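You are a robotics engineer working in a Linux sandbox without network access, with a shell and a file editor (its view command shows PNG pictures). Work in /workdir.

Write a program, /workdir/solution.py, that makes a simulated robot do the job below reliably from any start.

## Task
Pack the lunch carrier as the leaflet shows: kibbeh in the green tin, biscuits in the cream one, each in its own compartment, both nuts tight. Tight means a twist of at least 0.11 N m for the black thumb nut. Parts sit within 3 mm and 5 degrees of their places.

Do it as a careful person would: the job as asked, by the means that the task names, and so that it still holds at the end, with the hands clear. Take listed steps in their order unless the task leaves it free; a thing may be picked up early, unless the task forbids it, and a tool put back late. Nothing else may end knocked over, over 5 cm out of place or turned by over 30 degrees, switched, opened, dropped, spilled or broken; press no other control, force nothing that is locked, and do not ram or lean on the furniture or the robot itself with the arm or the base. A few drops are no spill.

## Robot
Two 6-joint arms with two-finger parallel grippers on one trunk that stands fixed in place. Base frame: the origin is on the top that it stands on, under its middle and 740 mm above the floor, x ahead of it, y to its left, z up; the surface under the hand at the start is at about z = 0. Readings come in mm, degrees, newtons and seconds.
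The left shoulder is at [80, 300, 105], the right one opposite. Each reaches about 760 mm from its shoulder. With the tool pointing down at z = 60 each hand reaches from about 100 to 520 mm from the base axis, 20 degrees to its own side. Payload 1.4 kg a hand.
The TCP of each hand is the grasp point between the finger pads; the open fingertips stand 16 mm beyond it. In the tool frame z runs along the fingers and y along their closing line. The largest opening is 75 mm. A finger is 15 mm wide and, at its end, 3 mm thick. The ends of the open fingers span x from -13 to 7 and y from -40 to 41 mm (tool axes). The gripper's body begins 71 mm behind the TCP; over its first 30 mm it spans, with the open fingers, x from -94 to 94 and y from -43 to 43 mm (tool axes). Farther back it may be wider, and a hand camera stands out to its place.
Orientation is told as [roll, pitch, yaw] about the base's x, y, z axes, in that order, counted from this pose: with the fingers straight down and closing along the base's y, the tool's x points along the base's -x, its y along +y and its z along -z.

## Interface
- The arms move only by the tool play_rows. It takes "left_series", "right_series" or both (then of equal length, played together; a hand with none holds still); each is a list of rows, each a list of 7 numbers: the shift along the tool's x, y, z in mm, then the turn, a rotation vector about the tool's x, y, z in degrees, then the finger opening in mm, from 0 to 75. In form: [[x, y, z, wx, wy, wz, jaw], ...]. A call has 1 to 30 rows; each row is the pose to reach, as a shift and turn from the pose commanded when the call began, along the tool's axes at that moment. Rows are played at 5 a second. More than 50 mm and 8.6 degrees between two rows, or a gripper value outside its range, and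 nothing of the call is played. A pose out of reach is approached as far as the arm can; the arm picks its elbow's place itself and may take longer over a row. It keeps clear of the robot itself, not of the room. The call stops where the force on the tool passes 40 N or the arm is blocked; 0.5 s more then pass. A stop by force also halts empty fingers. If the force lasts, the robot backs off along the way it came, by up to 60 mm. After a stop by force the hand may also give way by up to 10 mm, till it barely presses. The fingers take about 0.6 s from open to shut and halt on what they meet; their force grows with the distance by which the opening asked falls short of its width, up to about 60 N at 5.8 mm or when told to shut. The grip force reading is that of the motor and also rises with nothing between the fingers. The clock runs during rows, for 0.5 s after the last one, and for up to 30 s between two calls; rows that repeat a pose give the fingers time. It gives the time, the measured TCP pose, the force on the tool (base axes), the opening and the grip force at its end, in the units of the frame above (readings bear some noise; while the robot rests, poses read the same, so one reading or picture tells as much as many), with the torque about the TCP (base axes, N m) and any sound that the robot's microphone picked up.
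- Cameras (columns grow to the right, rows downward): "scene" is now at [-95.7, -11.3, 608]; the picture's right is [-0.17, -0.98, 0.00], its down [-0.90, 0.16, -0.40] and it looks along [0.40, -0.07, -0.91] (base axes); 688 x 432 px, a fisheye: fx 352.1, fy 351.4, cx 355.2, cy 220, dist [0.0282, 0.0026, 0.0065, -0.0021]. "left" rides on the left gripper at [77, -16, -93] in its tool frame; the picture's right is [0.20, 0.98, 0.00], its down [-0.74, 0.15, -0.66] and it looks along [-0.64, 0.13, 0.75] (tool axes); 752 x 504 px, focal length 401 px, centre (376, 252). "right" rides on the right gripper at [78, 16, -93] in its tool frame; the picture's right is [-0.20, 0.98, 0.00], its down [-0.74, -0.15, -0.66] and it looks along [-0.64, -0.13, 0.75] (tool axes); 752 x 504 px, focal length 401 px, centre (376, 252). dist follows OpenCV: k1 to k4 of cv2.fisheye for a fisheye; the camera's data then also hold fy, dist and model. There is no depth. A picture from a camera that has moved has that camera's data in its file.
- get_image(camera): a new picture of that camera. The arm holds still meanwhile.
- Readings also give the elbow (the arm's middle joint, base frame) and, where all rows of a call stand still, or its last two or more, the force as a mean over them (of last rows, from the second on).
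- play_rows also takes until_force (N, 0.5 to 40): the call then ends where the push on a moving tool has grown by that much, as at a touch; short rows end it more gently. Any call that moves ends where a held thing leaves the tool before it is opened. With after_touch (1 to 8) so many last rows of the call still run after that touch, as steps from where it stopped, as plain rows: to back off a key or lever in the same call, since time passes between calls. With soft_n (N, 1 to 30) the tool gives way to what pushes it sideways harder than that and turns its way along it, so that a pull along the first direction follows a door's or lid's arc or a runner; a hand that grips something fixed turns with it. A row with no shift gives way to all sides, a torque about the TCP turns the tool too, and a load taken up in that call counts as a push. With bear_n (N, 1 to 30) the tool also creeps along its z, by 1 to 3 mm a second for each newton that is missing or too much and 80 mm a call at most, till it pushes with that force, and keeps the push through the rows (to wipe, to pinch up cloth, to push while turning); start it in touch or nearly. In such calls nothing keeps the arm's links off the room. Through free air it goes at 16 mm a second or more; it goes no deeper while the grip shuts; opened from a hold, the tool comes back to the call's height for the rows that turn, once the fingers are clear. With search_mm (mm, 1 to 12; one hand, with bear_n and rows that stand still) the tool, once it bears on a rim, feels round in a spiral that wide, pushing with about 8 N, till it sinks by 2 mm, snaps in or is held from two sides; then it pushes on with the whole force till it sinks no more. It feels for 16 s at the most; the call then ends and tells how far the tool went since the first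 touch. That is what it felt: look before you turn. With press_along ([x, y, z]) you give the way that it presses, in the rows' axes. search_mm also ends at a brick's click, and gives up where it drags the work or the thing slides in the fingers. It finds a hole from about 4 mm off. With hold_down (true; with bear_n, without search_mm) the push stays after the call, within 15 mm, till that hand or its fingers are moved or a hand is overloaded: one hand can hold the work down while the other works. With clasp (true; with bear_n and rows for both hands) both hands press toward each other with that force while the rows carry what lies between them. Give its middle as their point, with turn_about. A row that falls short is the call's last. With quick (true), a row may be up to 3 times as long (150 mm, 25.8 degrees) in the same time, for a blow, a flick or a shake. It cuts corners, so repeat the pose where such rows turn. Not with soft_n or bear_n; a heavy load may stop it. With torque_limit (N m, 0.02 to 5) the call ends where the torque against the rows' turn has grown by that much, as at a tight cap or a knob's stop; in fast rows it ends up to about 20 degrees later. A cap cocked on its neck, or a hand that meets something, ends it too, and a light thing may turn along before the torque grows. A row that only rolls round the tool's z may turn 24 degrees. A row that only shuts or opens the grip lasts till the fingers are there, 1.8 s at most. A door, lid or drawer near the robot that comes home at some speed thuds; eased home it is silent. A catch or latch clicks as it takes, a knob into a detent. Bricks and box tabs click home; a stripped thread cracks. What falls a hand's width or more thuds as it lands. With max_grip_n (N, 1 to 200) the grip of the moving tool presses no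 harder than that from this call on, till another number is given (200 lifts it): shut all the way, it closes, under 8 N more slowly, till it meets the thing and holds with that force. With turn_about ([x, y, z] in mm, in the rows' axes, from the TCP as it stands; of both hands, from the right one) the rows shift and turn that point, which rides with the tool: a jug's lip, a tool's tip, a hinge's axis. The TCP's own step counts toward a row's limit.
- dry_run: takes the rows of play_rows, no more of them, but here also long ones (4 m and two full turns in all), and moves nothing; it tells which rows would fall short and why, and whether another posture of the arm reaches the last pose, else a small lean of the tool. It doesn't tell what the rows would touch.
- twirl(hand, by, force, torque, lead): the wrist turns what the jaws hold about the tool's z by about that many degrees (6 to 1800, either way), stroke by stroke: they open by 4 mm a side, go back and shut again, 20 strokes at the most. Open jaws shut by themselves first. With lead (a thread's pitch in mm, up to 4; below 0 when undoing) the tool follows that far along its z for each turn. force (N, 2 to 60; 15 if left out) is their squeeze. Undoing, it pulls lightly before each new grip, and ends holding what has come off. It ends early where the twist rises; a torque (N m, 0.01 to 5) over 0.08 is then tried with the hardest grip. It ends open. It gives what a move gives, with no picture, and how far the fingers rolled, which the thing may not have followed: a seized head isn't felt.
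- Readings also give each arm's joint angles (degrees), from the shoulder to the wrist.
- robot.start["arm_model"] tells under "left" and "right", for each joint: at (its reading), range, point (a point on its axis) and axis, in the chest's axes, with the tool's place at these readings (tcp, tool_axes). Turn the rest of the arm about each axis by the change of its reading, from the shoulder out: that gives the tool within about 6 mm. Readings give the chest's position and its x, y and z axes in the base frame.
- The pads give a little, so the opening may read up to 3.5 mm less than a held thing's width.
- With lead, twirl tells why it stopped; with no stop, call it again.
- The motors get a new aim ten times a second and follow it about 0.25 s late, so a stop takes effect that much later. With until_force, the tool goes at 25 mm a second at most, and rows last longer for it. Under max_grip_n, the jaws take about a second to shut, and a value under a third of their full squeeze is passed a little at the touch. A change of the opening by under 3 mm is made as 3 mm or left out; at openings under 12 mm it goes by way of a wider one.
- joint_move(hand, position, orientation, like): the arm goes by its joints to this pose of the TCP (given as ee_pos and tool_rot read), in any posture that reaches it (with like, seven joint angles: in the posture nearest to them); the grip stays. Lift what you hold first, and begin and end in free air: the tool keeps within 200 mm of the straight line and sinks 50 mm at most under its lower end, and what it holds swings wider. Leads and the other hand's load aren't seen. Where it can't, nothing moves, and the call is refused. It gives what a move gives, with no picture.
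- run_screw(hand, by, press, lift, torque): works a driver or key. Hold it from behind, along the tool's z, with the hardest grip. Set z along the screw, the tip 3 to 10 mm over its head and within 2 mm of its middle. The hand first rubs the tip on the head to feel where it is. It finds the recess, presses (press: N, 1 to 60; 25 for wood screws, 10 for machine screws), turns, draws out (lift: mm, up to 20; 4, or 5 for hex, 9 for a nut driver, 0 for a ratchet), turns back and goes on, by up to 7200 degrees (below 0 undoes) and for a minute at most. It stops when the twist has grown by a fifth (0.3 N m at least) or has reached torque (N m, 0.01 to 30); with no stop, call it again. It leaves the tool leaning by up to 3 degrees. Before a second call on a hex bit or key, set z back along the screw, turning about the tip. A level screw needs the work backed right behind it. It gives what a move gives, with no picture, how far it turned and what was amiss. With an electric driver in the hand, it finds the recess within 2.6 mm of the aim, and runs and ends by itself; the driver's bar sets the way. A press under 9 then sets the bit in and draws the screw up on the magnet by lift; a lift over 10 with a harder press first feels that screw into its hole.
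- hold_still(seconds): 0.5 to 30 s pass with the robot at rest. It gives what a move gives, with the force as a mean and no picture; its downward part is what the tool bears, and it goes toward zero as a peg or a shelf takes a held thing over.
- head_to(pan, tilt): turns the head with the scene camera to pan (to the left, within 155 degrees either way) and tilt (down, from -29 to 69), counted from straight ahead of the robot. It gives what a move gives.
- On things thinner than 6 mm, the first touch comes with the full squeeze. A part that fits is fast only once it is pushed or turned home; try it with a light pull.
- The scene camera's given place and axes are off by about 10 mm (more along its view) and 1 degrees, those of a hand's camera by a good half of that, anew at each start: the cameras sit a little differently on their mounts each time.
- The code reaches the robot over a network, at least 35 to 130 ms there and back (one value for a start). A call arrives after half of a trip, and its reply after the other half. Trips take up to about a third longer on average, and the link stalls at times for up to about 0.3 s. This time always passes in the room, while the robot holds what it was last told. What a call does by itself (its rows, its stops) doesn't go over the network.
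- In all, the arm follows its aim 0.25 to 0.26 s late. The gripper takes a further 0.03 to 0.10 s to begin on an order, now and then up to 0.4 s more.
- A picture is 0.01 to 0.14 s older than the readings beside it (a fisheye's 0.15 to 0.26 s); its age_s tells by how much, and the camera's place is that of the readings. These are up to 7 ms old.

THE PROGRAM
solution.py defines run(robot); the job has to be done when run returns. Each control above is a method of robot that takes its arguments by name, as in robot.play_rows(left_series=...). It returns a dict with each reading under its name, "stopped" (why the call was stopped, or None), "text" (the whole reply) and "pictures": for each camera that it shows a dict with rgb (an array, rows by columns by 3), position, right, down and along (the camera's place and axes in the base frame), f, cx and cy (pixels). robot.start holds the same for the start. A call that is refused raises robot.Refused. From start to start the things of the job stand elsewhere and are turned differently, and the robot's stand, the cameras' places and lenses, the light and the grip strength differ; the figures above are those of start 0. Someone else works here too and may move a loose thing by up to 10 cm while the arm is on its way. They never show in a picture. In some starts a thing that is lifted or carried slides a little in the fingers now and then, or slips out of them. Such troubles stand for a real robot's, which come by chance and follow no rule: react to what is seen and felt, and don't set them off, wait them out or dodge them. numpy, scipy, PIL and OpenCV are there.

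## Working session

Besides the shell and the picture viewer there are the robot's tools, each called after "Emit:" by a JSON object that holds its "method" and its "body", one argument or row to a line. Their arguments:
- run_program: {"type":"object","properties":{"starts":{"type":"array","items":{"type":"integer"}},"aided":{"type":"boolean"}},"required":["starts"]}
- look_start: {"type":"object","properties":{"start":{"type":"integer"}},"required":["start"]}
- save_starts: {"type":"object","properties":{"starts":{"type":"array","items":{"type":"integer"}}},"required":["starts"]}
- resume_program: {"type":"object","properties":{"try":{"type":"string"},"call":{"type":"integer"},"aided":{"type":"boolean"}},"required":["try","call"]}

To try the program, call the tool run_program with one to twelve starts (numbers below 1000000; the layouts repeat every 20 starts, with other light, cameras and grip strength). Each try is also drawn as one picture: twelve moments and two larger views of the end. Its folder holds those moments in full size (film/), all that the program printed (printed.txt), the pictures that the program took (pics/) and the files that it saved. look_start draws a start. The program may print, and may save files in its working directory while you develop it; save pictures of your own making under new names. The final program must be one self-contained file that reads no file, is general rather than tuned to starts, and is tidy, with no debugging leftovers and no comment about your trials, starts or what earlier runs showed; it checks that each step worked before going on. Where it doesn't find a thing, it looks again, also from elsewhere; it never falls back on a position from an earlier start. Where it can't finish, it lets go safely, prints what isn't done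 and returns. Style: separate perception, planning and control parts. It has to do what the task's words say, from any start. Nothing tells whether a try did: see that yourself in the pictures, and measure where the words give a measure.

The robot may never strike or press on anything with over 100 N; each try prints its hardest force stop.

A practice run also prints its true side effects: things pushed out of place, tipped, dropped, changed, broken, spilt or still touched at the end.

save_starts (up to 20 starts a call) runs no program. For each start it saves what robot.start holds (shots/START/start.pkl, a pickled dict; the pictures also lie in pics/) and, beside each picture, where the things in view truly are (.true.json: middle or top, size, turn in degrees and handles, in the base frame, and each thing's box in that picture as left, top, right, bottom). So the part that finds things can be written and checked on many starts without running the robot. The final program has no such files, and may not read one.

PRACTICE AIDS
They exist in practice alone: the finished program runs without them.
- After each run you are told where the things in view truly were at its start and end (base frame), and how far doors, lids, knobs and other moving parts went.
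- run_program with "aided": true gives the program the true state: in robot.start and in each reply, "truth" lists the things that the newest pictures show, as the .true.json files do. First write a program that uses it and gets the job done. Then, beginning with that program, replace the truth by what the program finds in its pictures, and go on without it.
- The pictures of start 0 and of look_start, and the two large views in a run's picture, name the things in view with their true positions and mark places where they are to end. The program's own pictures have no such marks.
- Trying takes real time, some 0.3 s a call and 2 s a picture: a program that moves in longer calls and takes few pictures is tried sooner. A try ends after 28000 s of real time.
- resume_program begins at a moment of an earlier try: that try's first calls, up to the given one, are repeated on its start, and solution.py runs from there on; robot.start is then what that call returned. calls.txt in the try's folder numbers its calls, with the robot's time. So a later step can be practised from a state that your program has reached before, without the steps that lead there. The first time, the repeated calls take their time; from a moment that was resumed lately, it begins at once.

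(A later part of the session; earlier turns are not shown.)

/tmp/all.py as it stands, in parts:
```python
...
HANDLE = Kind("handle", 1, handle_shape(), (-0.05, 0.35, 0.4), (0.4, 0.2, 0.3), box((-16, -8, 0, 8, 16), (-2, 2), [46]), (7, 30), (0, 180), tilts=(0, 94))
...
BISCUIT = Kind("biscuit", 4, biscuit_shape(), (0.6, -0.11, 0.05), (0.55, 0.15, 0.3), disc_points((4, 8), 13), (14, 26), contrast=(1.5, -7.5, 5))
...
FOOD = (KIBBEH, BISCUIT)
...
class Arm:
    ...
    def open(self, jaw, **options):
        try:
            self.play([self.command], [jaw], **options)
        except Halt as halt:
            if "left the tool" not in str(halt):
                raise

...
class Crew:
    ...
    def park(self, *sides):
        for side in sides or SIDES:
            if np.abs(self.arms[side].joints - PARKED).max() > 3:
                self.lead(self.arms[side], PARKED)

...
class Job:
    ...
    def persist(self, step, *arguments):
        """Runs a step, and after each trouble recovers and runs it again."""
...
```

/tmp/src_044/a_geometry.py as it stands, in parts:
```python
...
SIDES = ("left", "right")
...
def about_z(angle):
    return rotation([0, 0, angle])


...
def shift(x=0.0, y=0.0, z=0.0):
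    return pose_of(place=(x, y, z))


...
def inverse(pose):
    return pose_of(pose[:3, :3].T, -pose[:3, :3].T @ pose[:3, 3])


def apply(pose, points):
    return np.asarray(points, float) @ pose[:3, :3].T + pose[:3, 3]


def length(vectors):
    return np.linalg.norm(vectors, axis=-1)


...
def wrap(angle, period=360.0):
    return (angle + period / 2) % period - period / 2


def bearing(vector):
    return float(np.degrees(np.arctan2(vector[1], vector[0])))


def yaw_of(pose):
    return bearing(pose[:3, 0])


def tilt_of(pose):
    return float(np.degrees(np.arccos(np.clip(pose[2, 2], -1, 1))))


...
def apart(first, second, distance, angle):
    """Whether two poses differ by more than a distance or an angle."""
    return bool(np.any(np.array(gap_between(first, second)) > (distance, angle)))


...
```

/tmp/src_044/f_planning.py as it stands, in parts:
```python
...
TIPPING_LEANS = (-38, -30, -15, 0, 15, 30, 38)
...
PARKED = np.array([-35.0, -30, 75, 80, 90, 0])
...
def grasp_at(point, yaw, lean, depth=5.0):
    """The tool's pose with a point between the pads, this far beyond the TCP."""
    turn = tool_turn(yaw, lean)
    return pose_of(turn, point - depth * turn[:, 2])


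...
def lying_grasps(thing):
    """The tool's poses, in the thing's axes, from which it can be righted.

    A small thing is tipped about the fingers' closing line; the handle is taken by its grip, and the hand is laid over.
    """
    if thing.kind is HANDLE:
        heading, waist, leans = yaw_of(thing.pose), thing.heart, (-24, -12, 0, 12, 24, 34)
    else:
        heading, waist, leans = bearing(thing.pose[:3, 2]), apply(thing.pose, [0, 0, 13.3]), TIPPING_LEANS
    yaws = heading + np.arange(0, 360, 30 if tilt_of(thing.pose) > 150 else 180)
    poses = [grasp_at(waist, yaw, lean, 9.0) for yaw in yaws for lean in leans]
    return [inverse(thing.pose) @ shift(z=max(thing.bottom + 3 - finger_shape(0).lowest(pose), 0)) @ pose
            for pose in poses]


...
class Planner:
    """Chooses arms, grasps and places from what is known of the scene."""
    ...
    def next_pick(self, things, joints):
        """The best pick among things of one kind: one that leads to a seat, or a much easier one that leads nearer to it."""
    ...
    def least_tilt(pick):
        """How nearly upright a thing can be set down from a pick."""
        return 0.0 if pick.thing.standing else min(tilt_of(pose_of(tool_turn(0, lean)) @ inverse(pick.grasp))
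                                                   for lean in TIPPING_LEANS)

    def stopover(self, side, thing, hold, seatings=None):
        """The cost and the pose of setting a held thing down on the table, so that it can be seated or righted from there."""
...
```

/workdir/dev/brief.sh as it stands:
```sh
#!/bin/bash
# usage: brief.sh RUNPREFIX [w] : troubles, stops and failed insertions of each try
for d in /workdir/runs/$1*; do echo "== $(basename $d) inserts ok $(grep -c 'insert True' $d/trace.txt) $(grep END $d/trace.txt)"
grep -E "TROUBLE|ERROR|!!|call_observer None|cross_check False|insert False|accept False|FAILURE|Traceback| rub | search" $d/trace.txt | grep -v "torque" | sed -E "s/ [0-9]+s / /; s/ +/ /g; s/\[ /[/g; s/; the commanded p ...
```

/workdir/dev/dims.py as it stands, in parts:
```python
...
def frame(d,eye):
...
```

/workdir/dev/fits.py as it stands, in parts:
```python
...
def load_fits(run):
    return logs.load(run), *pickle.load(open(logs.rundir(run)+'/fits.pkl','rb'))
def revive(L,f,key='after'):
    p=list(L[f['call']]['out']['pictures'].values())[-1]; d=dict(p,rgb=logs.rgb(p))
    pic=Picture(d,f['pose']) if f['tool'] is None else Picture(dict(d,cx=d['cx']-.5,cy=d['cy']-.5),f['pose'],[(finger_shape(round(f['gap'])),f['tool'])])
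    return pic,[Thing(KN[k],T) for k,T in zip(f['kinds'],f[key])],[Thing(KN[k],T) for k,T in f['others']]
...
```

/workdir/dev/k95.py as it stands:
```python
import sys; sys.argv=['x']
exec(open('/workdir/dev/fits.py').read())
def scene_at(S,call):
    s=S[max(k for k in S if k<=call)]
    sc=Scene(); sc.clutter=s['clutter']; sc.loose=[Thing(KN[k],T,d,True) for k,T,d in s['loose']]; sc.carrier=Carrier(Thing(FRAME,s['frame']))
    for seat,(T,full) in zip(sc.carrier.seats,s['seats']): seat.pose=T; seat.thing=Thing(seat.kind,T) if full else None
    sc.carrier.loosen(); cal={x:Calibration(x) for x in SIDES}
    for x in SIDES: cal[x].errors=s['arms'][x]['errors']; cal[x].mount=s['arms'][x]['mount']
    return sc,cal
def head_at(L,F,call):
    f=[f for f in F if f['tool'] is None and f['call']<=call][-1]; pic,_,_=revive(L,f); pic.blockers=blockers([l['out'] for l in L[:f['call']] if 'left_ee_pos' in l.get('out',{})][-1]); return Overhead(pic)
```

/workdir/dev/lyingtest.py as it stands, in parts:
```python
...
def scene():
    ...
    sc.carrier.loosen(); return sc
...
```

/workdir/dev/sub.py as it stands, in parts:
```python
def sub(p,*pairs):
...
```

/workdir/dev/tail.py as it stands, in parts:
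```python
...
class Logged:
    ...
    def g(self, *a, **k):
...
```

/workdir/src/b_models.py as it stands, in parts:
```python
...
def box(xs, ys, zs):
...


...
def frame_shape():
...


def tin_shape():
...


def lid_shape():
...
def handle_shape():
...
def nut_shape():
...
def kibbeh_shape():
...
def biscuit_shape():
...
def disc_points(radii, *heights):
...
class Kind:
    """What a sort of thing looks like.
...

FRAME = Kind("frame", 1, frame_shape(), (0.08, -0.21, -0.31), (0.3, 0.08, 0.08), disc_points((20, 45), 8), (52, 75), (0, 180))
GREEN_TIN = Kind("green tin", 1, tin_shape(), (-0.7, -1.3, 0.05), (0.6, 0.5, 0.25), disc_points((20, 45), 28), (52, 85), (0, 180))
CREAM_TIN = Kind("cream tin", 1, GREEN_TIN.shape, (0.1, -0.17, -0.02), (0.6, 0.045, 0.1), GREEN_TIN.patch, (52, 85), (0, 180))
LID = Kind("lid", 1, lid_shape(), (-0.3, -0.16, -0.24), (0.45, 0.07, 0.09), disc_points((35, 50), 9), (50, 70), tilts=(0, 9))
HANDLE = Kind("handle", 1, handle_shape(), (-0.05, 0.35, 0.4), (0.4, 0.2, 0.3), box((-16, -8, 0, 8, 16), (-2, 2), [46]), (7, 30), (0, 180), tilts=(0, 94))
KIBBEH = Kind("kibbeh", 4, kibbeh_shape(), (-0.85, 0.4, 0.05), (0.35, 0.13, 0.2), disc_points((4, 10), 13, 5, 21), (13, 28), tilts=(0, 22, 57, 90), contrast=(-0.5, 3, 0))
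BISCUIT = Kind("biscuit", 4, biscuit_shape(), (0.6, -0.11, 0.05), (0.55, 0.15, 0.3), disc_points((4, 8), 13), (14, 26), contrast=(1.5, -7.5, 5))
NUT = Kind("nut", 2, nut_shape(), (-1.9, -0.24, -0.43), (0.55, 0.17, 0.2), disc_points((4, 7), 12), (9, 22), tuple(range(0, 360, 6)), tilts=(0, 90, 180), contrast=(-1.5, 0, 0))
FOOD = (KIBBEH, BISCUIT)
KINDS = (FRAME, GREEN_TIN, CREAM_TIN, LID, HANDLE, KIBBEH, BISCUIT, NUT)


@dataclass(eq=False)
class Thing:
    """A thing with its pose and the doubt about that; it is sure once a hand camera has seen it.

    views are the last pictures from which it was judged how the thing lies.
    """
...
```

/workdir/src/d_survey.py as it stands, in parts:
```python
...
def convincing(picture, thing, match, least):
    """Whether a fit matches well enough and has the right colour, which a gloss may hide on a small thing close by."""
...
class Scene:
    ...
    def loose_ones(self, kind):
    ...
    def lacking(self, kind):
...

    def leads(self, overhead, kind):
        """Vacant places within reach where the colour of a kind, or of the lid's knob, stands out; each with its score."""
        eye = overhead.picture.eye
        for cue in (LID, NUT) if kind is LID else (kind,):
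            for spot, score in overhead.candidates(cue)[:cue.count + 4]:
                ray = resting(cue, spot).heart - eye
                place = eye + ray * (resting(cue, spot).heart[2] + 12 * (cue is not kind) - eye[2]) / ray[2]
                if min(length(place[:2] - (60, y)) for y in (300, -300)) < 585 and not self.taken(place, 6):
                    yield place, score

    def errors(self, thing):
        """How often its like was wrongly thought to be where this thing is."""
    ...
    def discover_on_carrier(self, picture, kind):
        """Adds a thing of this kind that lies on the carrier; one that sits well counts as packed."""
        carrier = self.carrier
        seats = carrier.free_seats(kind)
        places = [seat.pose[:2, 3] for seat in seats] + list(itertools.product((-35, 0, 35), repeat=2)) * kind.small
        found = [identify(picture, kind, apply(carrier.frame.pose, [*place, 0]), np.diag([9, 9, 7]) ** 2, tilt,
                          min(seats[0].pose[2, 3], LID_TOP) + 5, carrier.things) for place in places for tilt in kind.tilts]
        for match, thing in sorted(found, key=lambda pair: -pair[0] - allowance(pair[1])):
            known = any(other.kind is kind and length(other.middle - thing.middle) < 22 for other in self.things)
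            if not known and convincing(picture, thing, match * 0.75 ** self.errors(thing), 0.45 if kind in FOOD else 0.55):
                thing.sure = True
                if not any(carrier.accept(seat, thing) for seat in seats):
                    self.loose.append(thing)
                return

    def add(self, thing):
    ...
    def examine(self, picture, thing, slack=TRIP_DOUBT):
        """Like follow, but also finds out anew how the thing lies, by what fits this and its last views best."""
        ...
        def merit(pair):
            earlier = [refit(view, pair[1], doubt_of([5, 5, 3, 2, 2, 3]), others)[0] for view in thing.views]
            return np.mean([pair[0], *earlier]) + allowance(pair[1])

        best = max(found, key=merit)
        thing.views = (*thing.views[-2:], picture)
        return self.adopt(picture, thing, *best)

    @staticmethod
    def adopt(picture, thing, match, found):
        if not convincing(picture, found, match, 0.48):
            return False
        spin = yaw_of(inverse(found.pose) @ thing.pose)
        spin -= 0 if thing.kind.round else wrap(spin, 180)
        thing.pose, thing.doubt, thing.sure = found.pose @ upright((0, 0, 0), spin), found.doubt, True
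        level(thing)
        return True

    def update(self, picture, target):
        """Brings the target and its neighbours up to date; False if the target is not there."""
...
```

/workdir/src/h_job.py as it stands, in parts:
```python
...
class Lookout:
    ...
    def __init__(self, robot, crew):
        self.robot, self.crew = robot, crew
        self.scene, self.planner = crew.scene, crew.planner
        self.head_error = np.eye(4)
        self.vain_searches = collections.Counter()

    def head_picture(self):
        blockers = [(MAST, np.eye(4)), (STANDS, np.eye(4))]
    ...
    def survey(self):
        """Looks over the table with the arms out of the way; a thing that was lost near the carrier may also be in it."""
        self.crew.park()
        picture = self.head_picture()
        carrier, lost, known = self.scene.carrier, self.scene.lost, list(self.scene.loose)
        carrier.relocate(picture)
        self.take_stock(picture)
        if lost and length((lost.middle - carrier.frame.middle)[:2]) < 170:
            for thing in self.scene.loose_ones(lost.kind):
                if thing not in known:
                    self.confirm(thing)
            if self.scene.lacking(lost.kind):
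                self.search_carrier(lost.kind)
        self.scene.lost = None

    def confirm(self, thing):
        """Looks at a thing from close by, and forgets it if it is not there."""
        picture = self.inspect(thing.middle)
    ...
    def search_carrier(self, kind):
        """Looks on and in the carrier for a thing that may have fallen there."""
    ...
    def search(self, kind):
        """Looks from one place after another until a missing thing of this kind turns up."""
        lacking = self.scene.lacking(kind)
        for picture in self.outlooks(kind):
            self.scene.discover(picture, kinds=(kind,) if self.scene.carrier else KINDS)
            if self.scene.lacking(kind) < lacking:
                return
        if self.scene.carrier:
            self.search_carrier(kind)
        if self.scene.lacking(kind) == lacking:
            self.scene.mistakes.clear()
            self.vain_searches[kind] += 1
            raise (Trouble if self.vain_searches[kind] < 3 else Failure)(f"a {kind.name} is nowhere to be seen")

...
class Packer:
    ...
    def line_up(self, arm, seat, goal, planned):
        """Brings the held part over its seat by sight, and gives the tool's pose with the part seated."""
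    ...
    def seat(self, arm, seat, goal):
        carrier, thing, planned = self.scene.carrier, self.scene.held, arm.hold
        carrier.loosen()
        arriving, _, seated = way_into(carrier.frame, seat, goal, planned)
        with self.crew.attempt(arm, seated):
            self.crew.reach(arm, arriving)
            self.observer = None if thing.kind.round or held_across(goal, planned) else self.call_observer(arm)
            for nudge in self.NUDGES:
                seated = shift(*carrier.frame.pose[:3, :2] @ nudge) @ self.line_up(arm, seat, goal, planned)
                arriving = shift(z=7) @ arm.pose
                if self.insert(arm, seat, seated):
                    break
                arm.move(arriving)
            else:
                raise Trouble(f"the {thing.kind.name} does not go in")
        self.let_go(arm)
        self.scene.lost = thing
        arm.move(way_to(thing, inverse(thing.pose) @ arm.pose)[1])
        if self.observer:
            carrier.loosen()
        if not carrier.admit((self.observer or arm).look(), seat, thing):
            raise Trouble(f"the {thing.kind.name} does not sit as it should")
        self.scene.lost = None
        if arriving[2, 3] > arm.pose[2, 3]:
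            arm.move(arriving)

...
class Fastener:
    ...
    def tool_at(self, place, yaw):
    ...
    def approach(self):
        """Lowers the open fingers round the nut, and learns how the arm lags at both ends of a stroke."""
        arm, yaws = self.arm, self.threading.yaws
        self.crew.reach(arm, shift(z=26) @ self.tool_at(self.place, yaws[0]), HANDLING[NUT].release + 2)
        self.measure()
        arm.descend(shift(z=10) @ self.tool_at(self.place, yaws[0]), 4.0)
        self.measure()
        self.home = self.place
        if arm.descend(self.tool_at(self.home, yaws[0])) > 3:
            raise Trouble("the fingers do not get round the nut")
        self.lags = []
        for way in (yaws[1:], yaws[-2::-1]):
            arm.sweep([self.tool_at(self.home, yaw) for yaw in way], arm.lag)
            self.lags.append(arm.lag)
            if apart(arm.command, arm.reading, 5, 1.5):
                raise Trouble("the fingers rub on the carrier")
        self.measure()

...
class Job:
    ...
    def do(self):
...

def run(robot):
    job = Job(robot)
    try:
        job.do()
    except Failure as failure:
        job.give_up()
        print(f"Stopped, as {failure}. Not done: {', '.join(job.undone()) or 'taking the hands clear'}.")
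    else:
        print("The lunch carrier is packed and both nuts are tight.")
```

```bash
cd /workdir; python - <<'E'
exec(open('dev/sub.py').read())
sub('src/f_planning.py',
'''    A small thing is tipped about the fingers' closing line; the handle is taken by its grip, and the hand is laid over.
    """
    if thing.kind is HANDLE:
        heading, waist, leans = yaw_of(thing.pose), thing.heart, (-24, -12, 0, 12, 24, 34)
    else:
        heading, waist, leans = bearing(thing.pose[:3, 2]), apply(thing.pose, [0, 0, 13.3]), TIPPING_LEANS
    yaws = heading + np.arange(0, 360, 30 if tilt_of(thing.pose) > 150 else 180)
    poses = [grasp_at(waist, yaw, lean, 9.0) for yaw in yaws for lean in leans]
''','''    A small thing is tipped about the fingers' closing line, and where room is short they may take it a little askew;
    the handle is taken by its grip, and the hand is laid over.
    """
    if thing.kind is HANDLE:
        heading, waist, leans, yaws = yaw_of(thing.pose), thing.heart, (-24, -12, 0, 12, 24, 34), (0, 180)
    else:
        heading, waist, leans = bearing(thing.pose[:3, 2]), apply(thing.pose, [0, 0, 13.3]), TIPPING_LEANS
        yaws = range(0, 360, 30) if tilt_of(thing.pose) > 150 else (0, 180, -19, 19, 161, 199)
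    poses = [grasp_at(waist, heading + yaw, lean, 9.0) for yaw in yaws for lean in leans]
''')
sub('src/d_survey.py',
'''    def leads(self, overhead, kind):''','''    def doubles(self, thing, without=None):
        """Whether a fit has landed on a known thing of its kind."""
        return any(other is not without and other.kind is thing.kind and length(other.middle - thing.middle) < 22
                   for other in self.things)

    def leads(self, overhead, kind):''',
'''            known = any(other.kind is kind and length(other.middle - thing.middle) < 22 for other in self.things)
            if not known and convincing(picture, thing, match * 0.75 ** self.errors(thing), 0.45 if kind in FOOD else 0.55):
''','''            match *= 0.75 ** self.errors(thing)
            if not self.doubles(thing) and convincing(picture, thing, match, 0.45 if kind is BISCUIT else 0.6):
''',
'''    @staticmethod
    def adopt(picture, thing, match, found):
        if not convincing(picture, found, match, 0.48):
''','''    def adopt(self, picture, thing, match, found):
        if self.doubles(found, thing) or not convincing(picture, found, match, 0.48):
''')
sub('src/h_job.py',
'''        self.vain_searches = collections.Counter()
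''','''        self.vain_searches = collections.Counter()
        self.fallen = set()
''',
'''            if self.scene.lacking(lost.kind):
                self.search_carrier(lost.kind)
        self.scene.lost = None
''','''            if self.scene.lacking(lost.kind):
                self.search_carrier(lost.kind)
        if lost and self.scene.lacking(lost.kind):
            self.fallen.add(lost.kind)
        self.scene.lost = None
''',
'''        if self.scene.carrier:
            self.search_carrier(kind)
''','''        if kind in self.fallen:
            self.search_carrier(kind)
''',
'''            for nudge in self.NUDGES:
                seated = shift(*carrier.frame.pose[:3, :2] @ nudge) @ self.line_up(arm, seat, goal, planned)
''','''            axes = about_z(yaw_of(seated if thing.kind.round else carrier.frame.pose))[:, :2]
            for nudge in self.NUDGES:
                seated = shift(*axes @ nudge) @ self.line_up(arm, seat, goal, planned)
''',
'''            if apart(arm.command, arm.reading, 5, 1.5):
''','''            if apart(arm.pose, self.tool_at(self.home, way[-1]), 5, 1.5):
''')
E
grep -n "def yaw_of" -A3 src/a_geometry.py; grep -n "def tool_turn" -A4 src/a_geometry.py; grep -n "TOOL_DOWN =" src/a_geometry.py
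cat > /tmp/t.py <<'E'
exec(open('/workdir/dev/k95.py').read())
for run,calls in (('045_start95',(146,151)),('042_start75',(189,)),('044_start79',(191,300)),('044_start97',(181,)),('044_start70',(964,))):
  L,F,S=load_fits(run)
  for call in calls:
    sc,cal=scene_at(S,call); sc.overhead=head_at(L,F,call); f=[f for f in F if f['call']==call and f['who']=='examine'][0]; pic,(t0,),_=revive(L,f,'before')
    t=min(sc.loose_ones(t0.kind),key=lambda x:length(x.middle-t0.middle)); sc.examine(pic,t); P=Planner(sc,cal); t1=time.time()
    pk=P.next_pick([t],{x:PARKED for x in SIDES}); t1=time.time()-t1
    if pk is None: print(run,call,'none'); continue
    c,pose=P.stopover(pk.side,t,inverse(pk.grasp)); g=t.pose@pk.grasp
    print(run,call,f'tilt{tilt_of(t.pose):.0f}',pk.side,f'cost{pk.cost:.1f} skew{wrap(bearing(g[:3,1])+90-bearing(t.pose[:3,2]),180):.0f} lean{180-tilt_of(g):.0f} least{P.least_tilt(pk):.0f} stop{c:.1f} tilt{tilt_of(pose):.0f}',pose[:3,3],f'{t1:.0f}s',flush=True)
E
python /tmp/t.py
```

```text
95:def yaw_of(pose):
96-    return bearing(pose[:3, 0])
97-
98-
129:def tool_turn(yaw, pitch=0.0, roll=0.0):
130-    """Tool orientation: fingers down, leaned away from the hand camera by pitch, turned by yaw."""
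131-    return about_z(yaw) @ about_y(-pitch) @ about_x(roll) @ TOOL_DOWN
132-
133-
25:TOOL_DOWN = np.diag([-1.0, 1.0, -1.0])
045_start95 146 tilt59 right cost1.4 skew-19 lean15 least17 stop6.2 tilt20 [156.82  28.94   4.93] 6s
045_start95 151 tilt58 right cost1.4 skew-19 lean15 least16 stop6.0 tilt19 [143.58  66.56   4.83] 6s
042_start75 189 tilt58 right cost1.4 skew-19 lean15 least17 stop6.5 tilt20 [155.6   93.43   4.9 ] 6s
044_start79 191 tilt88 right cost3.2 skew-0 lean30 least20 stop7.3 tilt20 [193.19 -48.79   4.87] 5s
044_start79 300 tilt90 right cost4.0 skew0 lean30 least22 stop7.8 tilt22 [184.4  -49.16   5.25] 6s
044_start97 181 tilt89 right cost3.9 skew0 lean30 least21 stop7.9 tilt21 [308.   202.25   5.19] 5s
044_start70 964 tilt90 left cost1.8 skew0 lean30 least22 stop7.4 tilt22 [374.   216.57   3.76] 11s
```

```bash
cd /workdir; cat > exp/k1.py <<'E'
def experiment(R):
    job = Job(R); job.persist(job.lookout.begin)
    seats = job.scene.carrier.seats
    for number, seat in enumerate(seats[:5], 1):
        job.persist(job.packer.fill, seat.kind, sum(later.kind is seat.kind for later in seats[number:]))
    job.crew.park()
E
./mk.sh exp/k1.py; python dev/names.py; cat mk.sh; cat src/a_geometry.py | sed -n 1,40p
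```

```text
undefined self in top
unused restore
#!/bin/bash
# usage: mk.sh [exp/file.py]  -> solution.py with the development tail;  mk.sh final -> without
if [ "$1" = final ]; then cat src/*.py > solution.py; else cat src/*.py dev/tail.py $1 > solution.py; fi
python -c "import ast;ast.parse(open('solution.py').read())"; python -m pyflakes solution.py 2>/dev/null | head
"""Packs the lunch carrier: two filled tins, lid, handle and two tight thumb nuts.

Lengths are in mm and angles in degrees. A pose is a 4x4 matrix in the robot's base frame.
A part's own frame has its origin in the middle of its underside and its x along the posts' line.
"""
import collections
import contextlib
import copy
import functools
import itertools
import types
from dataclasses import dataclass

import cv2
import numpy as np
from scipy.linalg import block_diag
from scipy.optimize import least_squares
from scipy.spatial import ConvexHull

# ======================================================================================
# Geometry
# ======================================================================================

UP = np.array([0.0, 0.0, 1.0])
TOOL_DOWN = np.diag([-1.0, 1.0, -1.0])
SIDES = ("left", "right")


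def rotation(vector):
    """Rotation matrix of a rotation vector."""
    return cv2.Rodrigues(np.radians(np.asarray(vector, float)))[0]


def rotation_vector(matrix):
    return np.degrees(cv2.Rodrigues(np.ascontiguousarray(matrix))[0].ravel())


def about_x(angle):
    return rotation([angle, 0, 0])
```

Emit:
{"method": "run_program", "body": {
  "starts": [95,75],
  "aided": true
}}

```text
start 95: the program ran to its end; ended at 629 s after 380 calls; force stops 0; side effects: none; picture: runs/046_start95/film.png
truly, at the start (base frame, mm): lunch carrier frame middle [256.0, 93.0, 56.0], turned -92.0 degrees; enamel tin middle [274.0, 350.0, 28.0], turned -90.0 degrees; enamel tin middle [469.0, 418.0, 28.0], turned -151.0 degrees; kibbeh ball middle [156.0, -32.0, 17.0], turned -100.0 degrees; maamoul biscuit middle [218.0, -105.0, 21.0], turned 52.0 degrees; kibbeh ball middle [249.0, -46.0, 21.0], turned 16.0 degrees; maamoul biscuit middle [306.0, -119.0, 21.0], turned -89.0 degrees; kibbeh ball middle [375.0, -53.0, 21.0], turned -89.0 degrees; maamoul biscuit middle [402.0, 56.0, 13.0], turned -139.0 degrees; kibbeh ball middle [431.0, 157.0, 13.0], turned -138.0 degrees; maamoul biscuit middle [467.0, 67.0, 13.0], turned 40.0 degrees; carrier lid middle [437.0, -180.0, 22.0], turned -98.0 degrees; carrying handle middle [316.0, -229.0, 35.0], turned -89.0 degrees; black thumb nut middle [208.0, -200.0, 18.0], turned -56.0 degrees; black thumb nut middle [129.0, -130.0, 10.0], turned -125.0 degrees; tin board middle [350.0, 350.0, 4.0], turned -90.0 degrees
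truly, at the end (base frame, mm): lunch carrier frame middle [256.0, 93.0, 56.0], turned -92.0 degrees; enamel tin middle [255.0, 93.0, 28.0], turned -91.0 degrees; enamel tin middle [469.0, 418.0, 28.0], turned -151.0 degrees; kibbeh ball middle [280.0, 67.0, 25.0], turned 42.0 degrees; maamoul biscuit middle [218.0, -105.0, 21.0], turned 52.0 degrees; kibbeh ball middle [278.0, 116.0, 25.0], turned -16.0 degrees; maamoul biscuit middle [306.0, -119.0, 21.0], turned -89.0 degrees; kibbeh ball middle [232.0, 70.0, 25.0], turned -105.0 degrees; maamoul biscuit middle [402.0, 56.0, 13.0], turned -139.0 degrees; kibbeh ball middle [233.0, 117.0, 25.0], turned -155.0 degrees; maamoul biscuit middle [467.0, 67.0, 13.0], turned 40.0 degrees; carrier lid middle [437.0, -180.0, 22.0], turned -98.0 degrees; carrying handle middle [316.0, -229.0, 35.0], turned -89.0 degrees; black thumb nut middle [208.0, -200.0, 18.0], turned -56.0 degrees; black thumb nut middle [129.0, -130.0, 10.0], turned -125.0 degrees; napkin middle [335.0, -438.0, 17.0], its own corners [[328.0, -406.0, 1.0], [415.0, -434.0, 1.0], [340.0, -363.0, 27.0], [216.0, -385.0, 2.0]], 25% lying open

start 75: the program ran to its end; ended at 606 s after 389 calls; force stops 0; side effects: none; picture: runs/046_start75/film.png
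truly, at the start (base frame, mm): lunch carrier frame middle [256.0, 93.0, 56.0], turned -92.0 degrees; enamel tin middle [274.0, 350.0, 28.0], turned -90.0 degrees; enamel tin middle [469.0, 418.0, 28.0], turned -151.0 degrees; kibbeh ball middle [156.0, -32.0, 17.0], turned -100.0 degrees; maamoul biscuit middle [218.0, -105.0, 21.0], turned 52.0 degrees; kibbeh ball middle [249.0, -46.0, 21.0], turned 16.0 degrees; maamoul biscuit middle [306.0, -119.0, 21.0], turned -89.0 degrees; kibbeh ball middle [375.0, -53.0, 21.0], turned -89.0 degrees; maamoul biscuit middle [402.0, 56.0, 13.0], turned -139.0 degrees; kibbeh ball middle [431.0, 157.0, 13.0], turned -138.0 degrees; maamoul biscuit middle [467.0, 67.0, 13.0], turned 40.0 degrees; carrier lid middle [437.0, -180.0, 22.0], turned -98.0 degrees; carrying handle middle [316.0, -229.0, 35.0], turned -89.0 degrees; black thumb nut middle [208.0, -200.0, 18.0], turned -56.0 degrees; black thumb nut middle [129.0, -130.0, 10.0], turned -125.0 degrees; tin board middle [350.0, 350.0, 4.0], turned -90.0 degrees
truly, at the end (base frame, mm): lunch carrier frame middle [256.0, 93.0, 56.0], turned -91.0 degrees; enamel tin middle [254.0, 93.0, 28.0], turned -91.0 degrees; enamel tin middle [469.0, 418.0, 28.0], turned -151.0 degrees; kibbeh ball middle [277.0, 69.0, 25.0], turned 28.0 degrees; maamoul biscuit middle [218.0, -105.0, 21.0], turned 52.0 degrees; kibbeh ball middle [278.0, 115.0, 25.0], turned -106.0 degrees; maamoul biscuit middle [306.0, -119.0, 21.0], turned -89.0 degrees; kibbeh ball middle [231.0, 70.0, 25.0], turned -92.0 degrees; maamoul biscuit middle [402.0, 56.0, 13.0], turned -139.0 degrees; kibbeh ball middle [232.0, 117.0, 25.0], turned -154.0 degrees; maamoul biscuit middle [467.0, 67.0,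 13.0], turned 40.0 degrees; carrier lid middle [437.0, -180.0, 22.0], turned -98.0 degrees; carrying handle middle [316.0, -229.0, 35.0], turned -89.0 degrees; black thumb nut middle [208.0, -200.0, 18.0], turned -56.0 degrees; black thumb nut middle [129.0, -130.0, 10.0], turned -125.0 degrees; napkin middle [335.0, -438.0, 17.0], its own corners [[328.0, -406.0, 1.0], [415.0, -434.0, 1.0], [340.0, -363.0, 27.0], [216.0, -385.0, 2.0]], 25% lying open
```

```bash
cd /workdir; dev/brief.sh 046 110; grep -E "choose|set_down|grip|follow_held|accept" runs/046_start95/trace.txt | cut -c1-120 | sed -n 7,26p; sed -n 40,191p src/a_geometry.py
```

```text
== 046_start75 inserts ok 5 389 606s END real 835s cpu 262s
== 046_start95 inserts ok 5 380 629s END real 862s cpu 282s
100 192s  fit118 follow_held m0.87 green tin err[1.  0.2 0.8] y0.2 t0.7/0
135 220s accept True [0.1 0.9 0.7 0.3 0.  0.2]
136 222s choose right lean12 cost3.1 at[150.6 -32.7  17.7]
140 235s choose right lean15 cost1.4 at[153.9 -31.6  19.4]
156 278s grip jaw0 gap33.2 f2.8
159 280s  fit149 follow_held m0.92 kibbeh err[-2.1 -0.1 -0.4] t58.1/123
159 280s set_down 
163 295s  fit150 follow_held m0.95 kibbeh err[-0.5  1.  -1. ] t19.7/161
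175 307s choose right lean12 cost2.9 at[376.9 -54.1  16.4]
178 312s choose right lean12 cost2.7 at[374.7 -53.8  20.1]
192 355s grip jaw0 gap31.4 f5.5
195 357s  fit172 follow_held m0.90 kibbeh err[ 0.7  1.1 -2.1] t0.6/0
198 362s  fit173 follow_held m0.91 kibbeh err[ 0.1  1.9 -0.4] t0.5/0
203 366s  fit175 follow_held m0.90 kibbeh err[ 0.2  1.4 -0.3] t0.7/1
225 383s accept True [ 0.   0.   1.5 -0.7  1.6 -0.1]
226 385s choose left lean12 cost3.7 at[426.5 155.7  16.5]
230 397s choose left lean12 cost3.3 at[431.1 155.6  13.7]
244 440s grip jaw0 gap31.2 f4.9
247 442s  fit210 follow_held m0.92 kibbeh err[ 2.5 -0.5  0.1] t0.5/0
250 446s  fit211 follow_held m0.92 kibbeh err[ 1.  -1.4 -1. ] t0.9/1


def about_y(angle):
    return rotation([0, angle, 0])


def about_z(angle):
    return rotation([0, 0, angle])


def pose_of(turn=None, place=(0, 0, 0)):
    pose = np.eye(4)
    if turn is not None:
        pose[:3, :3] = turn
    pose[:3, 3] = place
    return pose


def shift(x=0.0, y=0.0, z=0.0):
    return pose_of(place=(x, y, z))


def twist(step):
    """Pose of a shift (first three numbers) and a rotation vector (last three)."""
    return pose_of(rotation(step[3:6]), step[:3])


def untwist(pose):
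    return np.concatenate([pose[:3, 3], rotation_vector(pose[:3, :3])])


def inverse(pose):
    return pose_of(pose[:3, :3].T, -pose[:3, :3].T @ pose[:3, 3])


def apply(pose, points):
    return np.asarray(points, float) @ pose[:3, :3].T + pose[:3, 3]


def length(vectors):
    return np.linalg.norm(vectors, axis=-1)


def unit(vectors):
    return vectors / (length(vectors)[..., None] + 1e-12)


def wrap(angle, period=360.0):
    return (angle + period / 2) % period - period / 2


def bearing(vector):
    return float(np.degrees(np.arctan2(vector[1], vector[0])))


def yaw_of(pose):
    return bearing(pose[:3, 0])


def tilt_of(pose):
    return float(np.degrees(np.arccos(np.clip(pose[2, 2], -1, 1))))


def upright(place, yaw=0.0):
    return pose_of(about_z(yaw), place)


def turned_about(pose, point, vector):
    """The pose after a rotation about a point, both given in the base frame."""
    turn = rotation(vector)
    return pose_of(turn, point - turn @ point) @ pose


def gap_between(first, second):
    """Distance and angle between two poses."""
    step = untwist(inverse(first) @ second)
    return length(step[:3]), length(step[3:])


def apart(first, second, distance, angle):
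    """Whether two poses differ by more than a distance or an angle."""
    return bool(np.any(np.array(gap_between(first, second)) > (distance, angle)))


def blend(first, second, share):
    """The pose a share of the straight way from one pose to another."""
    return first @ twist(share * untwist(inverse(first) @ second))


def tool_turn(yaw, pitch=0.0, roll=0.0):
    """Tool orientation: fingers down, leaned away from the hand camera by pitch, turned by yaw."""
    return about_z(yaw) @ about_y(-pitch) @ about_x(roll) @ TOOL_DOWN


class Kinematics:
    """One arm's chain: turntable, three joints in a plane, a sideways wrist joint and the roll."""

    UPPER_ARM, FOREARM, WRIST_LINK, ELBOW_BEND, SHOULDER_OFFSET = 264.0, 252.3, 74.0, 13.76, 20.0
    WRIST_TO_TCP = np.array([44.0, 0.0, 166.2])
    LOW = np.array([-148.0, -88.0, 24.0, -88.0, 2.0, -118.0])
    HIGH = np.array([173.0, 118.0, 175.0, 88.0, 178.0, 118.0])

    def __init__(self, side):
        self.sign = 1 if side == "left" else -1
        self.base = np.array([60.0, 300.0 * self.sign, 105.0])

    def joint_places(self, joints):
        """Shoulder, elbow, forearm's end and wrist centre."""
        slopes = np.radians(np.cumsum(joints[1:4]) - [0, self.ELBOW_BEND, 0])
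        links = np.array([self.UPPER_ARM, self.FOREARM, self.WRIST_LINK])
        out = self.SHOULDER_OFFSET + np.concatenate([[0], np.cumsum(links * np.sin(slopes))])
        up = np.concatenate([[0], np.cumsum(links * np.cos(slopes))])
        azimuth = np.radians(-self.sign * joints[0])
        return self.base + np.stack([out * np.cos(azimuth), out * np.sin(azimuth), up], 1)

    def forward(self, joints):
        turn = (about_z(-self.sign * joints[0]) @ about_y(np.sum(joints[1:4]) - 180)
                @ about_x(self.sign * (joints[4] - 90)) @ about_z(self.sign * joints[5]) @ TOOL_DOWN)
        return pose_of(turn, self.joint_places(joints)[3] + turn @ self.WRIST_TO_TCP)

    def solve(self, pose):
        """Joint angles for a tool pose, or None if it is too far; the limits are not checked."""
        wrist = pose[:3, 3] - pose[:3, :3] @ self.WRIST_TO_TCP - self.base
        azimuth = bearing(wrist)
        local = about_z(-azimuth) @ pose[:3, :3]
        sideways = np.degrees(np.arcsin(np.clip(local[1, 2], -1, 1)))
        slope = np.degrees(np.arctan2(local[0, 2], local[2, 2])) % 360
        out = np.hypot(*wrist[:2]) - self.SHOULDER_OFFSET - self.WRIST_LINK * np.sin(np.radians(slope))
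        up = wrist[2] - self.WRIST_LINK * np.cos(np.radians(slope))
        cosine = ((out ** 2 + up ** 2 - self.UPPER_ARM ** 2 - self.FOREARM ** 2)
                  / (2 * self.UPPER_ARM * self.FOREARM))
        if abs(cosine) > 1:
            return None
        bend = np.arccos(cosine)
        shoulder = np.degrees(np.arctan2(out, up) - np.arctan2(self.FOREARM * np.sin(bend),
                                                               self.UPPER_ARM + self.FOREARM * cosine))
        elbow = np.degrees(bend) + self.ELBOW_BEND
        roll = bearing(((about_y(slope - 180) @ about_x(sideways)).T @ local @ TOOL_DOWN)[:, 0])
        return np.array([-self.sign * azimuth, shoulder, elbow, slope - shoulder - elbow,
                         90 + self.sign * sideways, self.sign * roll])

    def margin(self, joints):
        """How far the nearest joint is from its limit; below zero when out of reach."""
        if joints is None:
            return -99.0
        return float(min(np.min(joints - self.LOW), np.min(self.HIGH - joints)))


def nominal_camera_mount(side):
    """Pose of a hand camera (x right, y down, z along its view) in the tool frame, as designed."""
    swing = about_z(-11.73 if side == "left" else 11.73)
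    return pose_of(swing @ about_y(-41.0) @ about_z(90.0), swing @ [79.15, 0.0, -93.5])
```

```bash
cd /workdir; cat src/e_calibration.py; ./mk.sh final; grep -nE "truth|open\(['\"]|pickle|print\(|#.*(start [0-9]|trial|run 0)" solution.py; awk 'length>130' solution.py | wc -l; grep -c "" solution.py; grep -n "^ *#" solution.py | grep -v "====" 
```

```text
# ======================================================================================
# Perception: finding the robot's own errors
# ======================================================================================

class FingerOutline:
    """The edges of the two fingers, in the axes of the hand camera as it was designed."""

    OUTER = [((5.72, 23.89, -52.58), (5.84, 10.03, -19.77)), ((5.63, 8.32, -16.61), (5.45, 4.27, 5.8)),
             ((4.42, 1.7, 14.77), (4.42, 0.7, 14.77))]
    INNER = [((1.36, 0.1, 13.74), (-5.55, 0.14, 13.77)), ((-14, -0.02, 4.9), (-53.37, 2.56, -38.7))]
    radius = 60.0

    def __init__(self, side, gap):
        rows = []
        for line, end in itertools.product(self.OUTER + (self.INNER if gap > 50 else []), ENDS):
            start, stop = apply(inverse(nominal_camera_mount(side)), (np.array(line) + [0, gap / 2, 0]) * [1, end, 1])
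            count = int(np.ceil(length(stop - start) / 2))
            rows += [(start + (index + 0.5) / count * (stop - start), (stop - start) / count) for index in range(count)]
        self.points, self.stretches = np.array(rows).transpose(1, 0, 2)
        self.middle = self.points.mean(0)

    def edges_seen_from(self, eye):
        return self.points - self.middle, self.stretches, np.ones(len(self.points), bool)

    def hides(self, eye, points, grow):
        return np.zeros(len(points), bool)


@dataclass
class Shot:
    """A hand camera's picture with the readings beside it."""
    data: dict
    reading: np.ndarray
    gap: float


class Calibration:
    """One arm's errors: the zeros of its joints, the place of its stand and the seat of its camera."""

    SIZES = np.array([0.5, 0.5, 0.5, 1.5, 1.5, 3.0, 4.0, 4.0, 4.0])
    MOUNT_DOUBT = doubt_of([4, 4, 8, 0.4, 0.4, 0.4])

    def __init__(self, side):
        self.side = side
        self.kinematics = Kinematics(side)
        self.errors = np.zeros(len(self.SIZES))
        self.mount = nominal_camera_mount(side)
        self.home = None

    def pose_at(self, joints):
        """Where the tool truly is when the joints read this."""
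        return shift(*self.errors[6:]) @ self.kinematics.forward(joints + self.errors[:6])

    def joints_for(self, pose):
        joints = self.kinematics.solve(shift(*-self.errors[6:]) @ pose)
        return None if joints is None else joints - self.errors[:6]

    def true_pose(self, reading):
        return self.pose_at(self.kinematics.solve(reading))

    def picture(self, shot):
        tool = self.true_pose(shot.reading)
        data = dict(shot.data, cx=shot.data["cx"] - 0.5, cy=shot.data["cy"] - 0.5)
        return Picture(data, tool @ self.mount, [(finger_shape(round(shot.gap)), tool)])

    def fit_mount(self, shots):
        """Finds the camera's seat from where it sees the fingers."""
        views = []
        for shot in shots:
            picture = self.picture(shot)
            picture.pose, picture.blockers = np.eye(4), []
            outline = FingerOutline(self.side, shot.gap)
            views.append((picture, Thing(types.SimpleNamespace(shape=outline), shift(*outline.middle))))
        guesses = []
        for picture, fingers in views[:5]:
            arm = lever(fingers.shape.middle)
            fit(picture, [fingers], arm @ self.MOUNT_DOUBT @ arm.T)
            guesses.append(untwist(fingers.pose @ shift(*-fingers.shape.middle)))
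        error = np.median(guesses, 0)
        for reach in (4, 3, 2):
            stiffness, pull = np.linalg.inv(self.MOUNT_DOUBT), np.zeros(6)
            for picture, fingers in views:
                fingers.pose = twist(error) @ shift(*fingers.shape.middle)
                arm = lever(fingers.shape.middle)
                doubt = arm @ self.MOUNT_DOUBT @ arm.T
                result = refine(picture, [fingers], [fingers.pose], doubt, reaches=(reach, reach))
                information = arm.T @ result.information @ arm * result.overall ** 2
                stiffness = stiffness + information
                pull += information @ untwist(fingers.pose @ shift(*-fingers.shape.middle))
            error = np.linalg.solve(stiffness, pull)
        self.mount = nominal_camera_mount(self.side) @ inverse(twist(error))


class Adjustment:
    """Finds the joint errors with which all sightings of the large things agree best."""

    WOBBLE = doubt_of([0.5, 0.5, 0.5, 0.25, 0.25, 0.25])

    def __init__(self, calibrations):
        self.calibrations = calibrations
        self.sightings = []
        self.anchors = {}

    def observe(self, calibration, shot, things):
        """Fits the things that a shot shows well and solves anew; tells how many were seen."""
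        picture = calibration.picture(shot)
        known = sum(sighting[0] is calibration for sighting in self.sightings)
        lean = 4 if known < 2 else 2.5
        before = len(self.sightings)
        for thing in things:
            if length(thing.middle - picture.eye) > 420 or share_in_view(picture, thing) < 0.7:
                continue
            seen = Thing(thing.kind, thing.pose)
            spread = 19 if known < 2 else 7 if thing in self.anchors else 13
            result = fit(picture, [seen], doubt_of([spread, spread, 6, lean, lean, 1 if thing.kind.round else 4]),
                         others=[other for other in things if other is not thing])
            if result.overall > 0.55 and has_its_colour(picture, seen):
                arm = lever(seen.pose[:3, 3] - picture.eye)
                doubt = 4 * result.doubt + arm @ self.WOBBLE @ arm.T + doubt_of([0] * 5 + [90 * thing.kind.round])
                self.sightings.append((calibration, calibration.kinematics.solve(shot.reading), thing,
                                       inverse(picture.pose) @ seen.pose, np.linalg.inv(np.linalg.cholesky(doubt))))
                self.anchors.setdefault(thing, thing.pose)
        if len(self.sightings) > before:
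            self.solve()
        return len(self.sightings) - before

    def solve(self):
        things = list(self.anchors)
        split = len(Calibration.SIZES) * len(self.calibrations)
        sizes = np.concatenate([Calibration.SIZES for _ in self.calibrations]
                               + [(20, 20, 0.2, 0.1, 0.1, 5) if thing.kind is FRAME else (20, 20, 6, 3, 3, 5)
                                  for thing in things])

        def residuals(values):
            for calibration, errors in zip(self.calibrations, values[:split].reshape(len(self.calibrations), -1)):
                calibration.errors = errors
            for thing, step in zip(things, values[split:].reshape(-1, 6)):
                thing.pose = nudged(self.anchors[thing], step)
            return np.concatenate([values / sizes] + [
                (calibration.pose_at(calibration.home) - calibration.kinematics.forward(calibration.home))[:3, 3] / 2.5
                for calibration in self.calibrations] + [
                scale @ nudge_between(calibration.pose_at(joints) @ calibration.mount @ seen, thing.pose)
                for calibration, joints, thing, seen, scale in self.sightings])

        start = np.concatenate([calibration.errors for calibration in self.calibrations]
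                               + [nudge_between(self.anchors[thing], thing.pose) for thing in things])
        residuals(least_squares(residuals, start, loss="soft_l1", f_scale=2.0, x_scale=sizes, max_nfev=15).x)
        for thing in things:
            thing.doubt = doubt_of([1.5, 1.5, 1.5, 0.5, 0.5, 0.5])


def head_correction(picture, things):
    """How the head camera truly sits, from where it sees things whose places are known."""
    copies = [Thing(thing.kind, thing.pose) for thing in things]
    arm = lever(copies[0].pose[:3, 3] - picture.eye)
    doubt = arm @ doubt_of([7, 7, 12, 0.8, 0.8, 0.8], picture.pose[:3, :3]) @ arm.T
    fit(picture, copies, joint_doubt(copies, doubt, [doubt_of([1, 1, 1, 0.3, 0.3, 0.5])] * (len(copies) - 1)))
    return inverse(picture.pose) @ things[0].pose @ inverse(copies[0].pose) @ picture.pose
2626:        print(f"Stopped, as {failure}. Not done: {', '.join(job.undone()) or 'taking the hands clear'}.")
2628:        print("The lunch carrier is packed and both nuts are tight.")
6
2628
21:# Geometry
195:# Models of the things and of the robot
499:# Perception: pictures, and fitting shapes to their edges
731:# Perception: finding things on the table
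1245:# Perception: finding the robot's own errors
1405:# Planning
1825:# Control
2047:# The job: looking about
2181:# The job: packing
2400:# The job: the nuts
2548:# The job as a whole
```

```bash
cd /workdir; python - <<'E'
import re
p='src/b_models.py'; s=open(p).read()
a=s.index('FRAME = Kind('); b=s.index('FOOD = (KIBBEH')
s=s[:a]+'''FRAME = Kind("frame", 1, frame_shape(), (0.08, -0.21, -0.31), (0.3, 0.08, 0.08),
             disc_points((20, 45), 8), (52, 75), (0, 180))
GREEN_TIN = Kind("green tin", 1, tin_shape(), (-0.7, -1.3, 0.05), (0.6, 0.5, 0.25),
                 disc_points((20, 45), 28), (52, 85), (0, 180))
CREAM_TIN = Kind("cream tin", 1, GREEN_TIN.shape, (0.1, -0.17, -0.02), (0.6, 0.045, 0.1),
                 GREEN_TIN.patch, (52, 85), (0, 180))
LID = Kind("lid", 1, lid_shape(), (-0.3, -0.16, -0.24), (0.45, 0.07, 0.09),
           disc_points((35, 50), 9), (50, 70), tilts=(0, 9))
HANDLE = Kind("handle", 1, handle_shape(), (-0.05, 0.35, 0.4), (0.4, 0.2, 0.3),
              box((-16, -8, 0, 8, 16), (-2, 2), [46]), (7, 30), (0, 180), tilts=(0, 94))
KIBBEH = Kind("kibbeh", 4, kibbeh_shape(), (-0.85, 0.4, 0.05), (0.35, 0.13, 0.2),
              disc_points((4, 10), 13, 5, 21), (13, 28), tilts=(0, 22, 57, 90), contrast=(-0.5, 3, 0))
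BISCUIT = Kind("biscuit", 4, biscuit_shape(), (0.6, -0.11, 0.05), (0.55, 0.15, 0.3),
               disc_points((4, 8), 13), (14, 26), contrast=(1.5, -7.5, 5))
NUT = Kind("nut", 2, nut_shape(), (-1.9, -0.24, -0.43), (0.55, 0.17, 0.2),
           disc_points((4, 7), 12), (9, 22), tuple(range(0, 360, 6)), tilts=(0, 90, 180), contrast=(-1.5, 0, 0))
'''+s[b:]
old=open(p).read(); open(p,'w').write(s)
assert re.sub(r'\s+','',old)==re.sub(r'\s+','',s)
exec(open('dev/sub.py').read())
sub('src/h_job.py','''def run(robot):
    job = Job(robot)
    try:
        job.do()
    except Failure as failure:
''','''def run(robot):
    """Does the job; whatever ends it early, the hands let go and draw back."""
    job = Job(robot)
    try:
        job.do()
    except Exception as failure:
''')
E
./mk.sh; python dev/names.py; ./mk.sh final; awk 'length>130' solution.py | wc -l; tail -14 solution.py; python -c "import runpy; m=runpy.run_path('solution.py'); print(m['run'])"; cp solution.py /tmp/final_047.py; cp -r src src_047
```

```text
undefined self in top
unused restore
2
                for kind in KINDS[1:] if carrier is None or carrier.free_seats(kind)]
        return left + ([] if self.fastened else ["nuts not tightened"])


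def run(robot):
    """Does the job; whatever ends it early, the hands let go and draw back."""
    job = Job(robot)
    try:
        job.do()
    except Exception as failure:
        job.give_up()
        print(f"Stopped, as {failure}. Not done: {', '.join(job.undone()) or 'taking the hands clear'}.")
    else:
        print("The lunch carrier is packed and both nuts are tight.")
<function run at 0x7f009800cc20>
```

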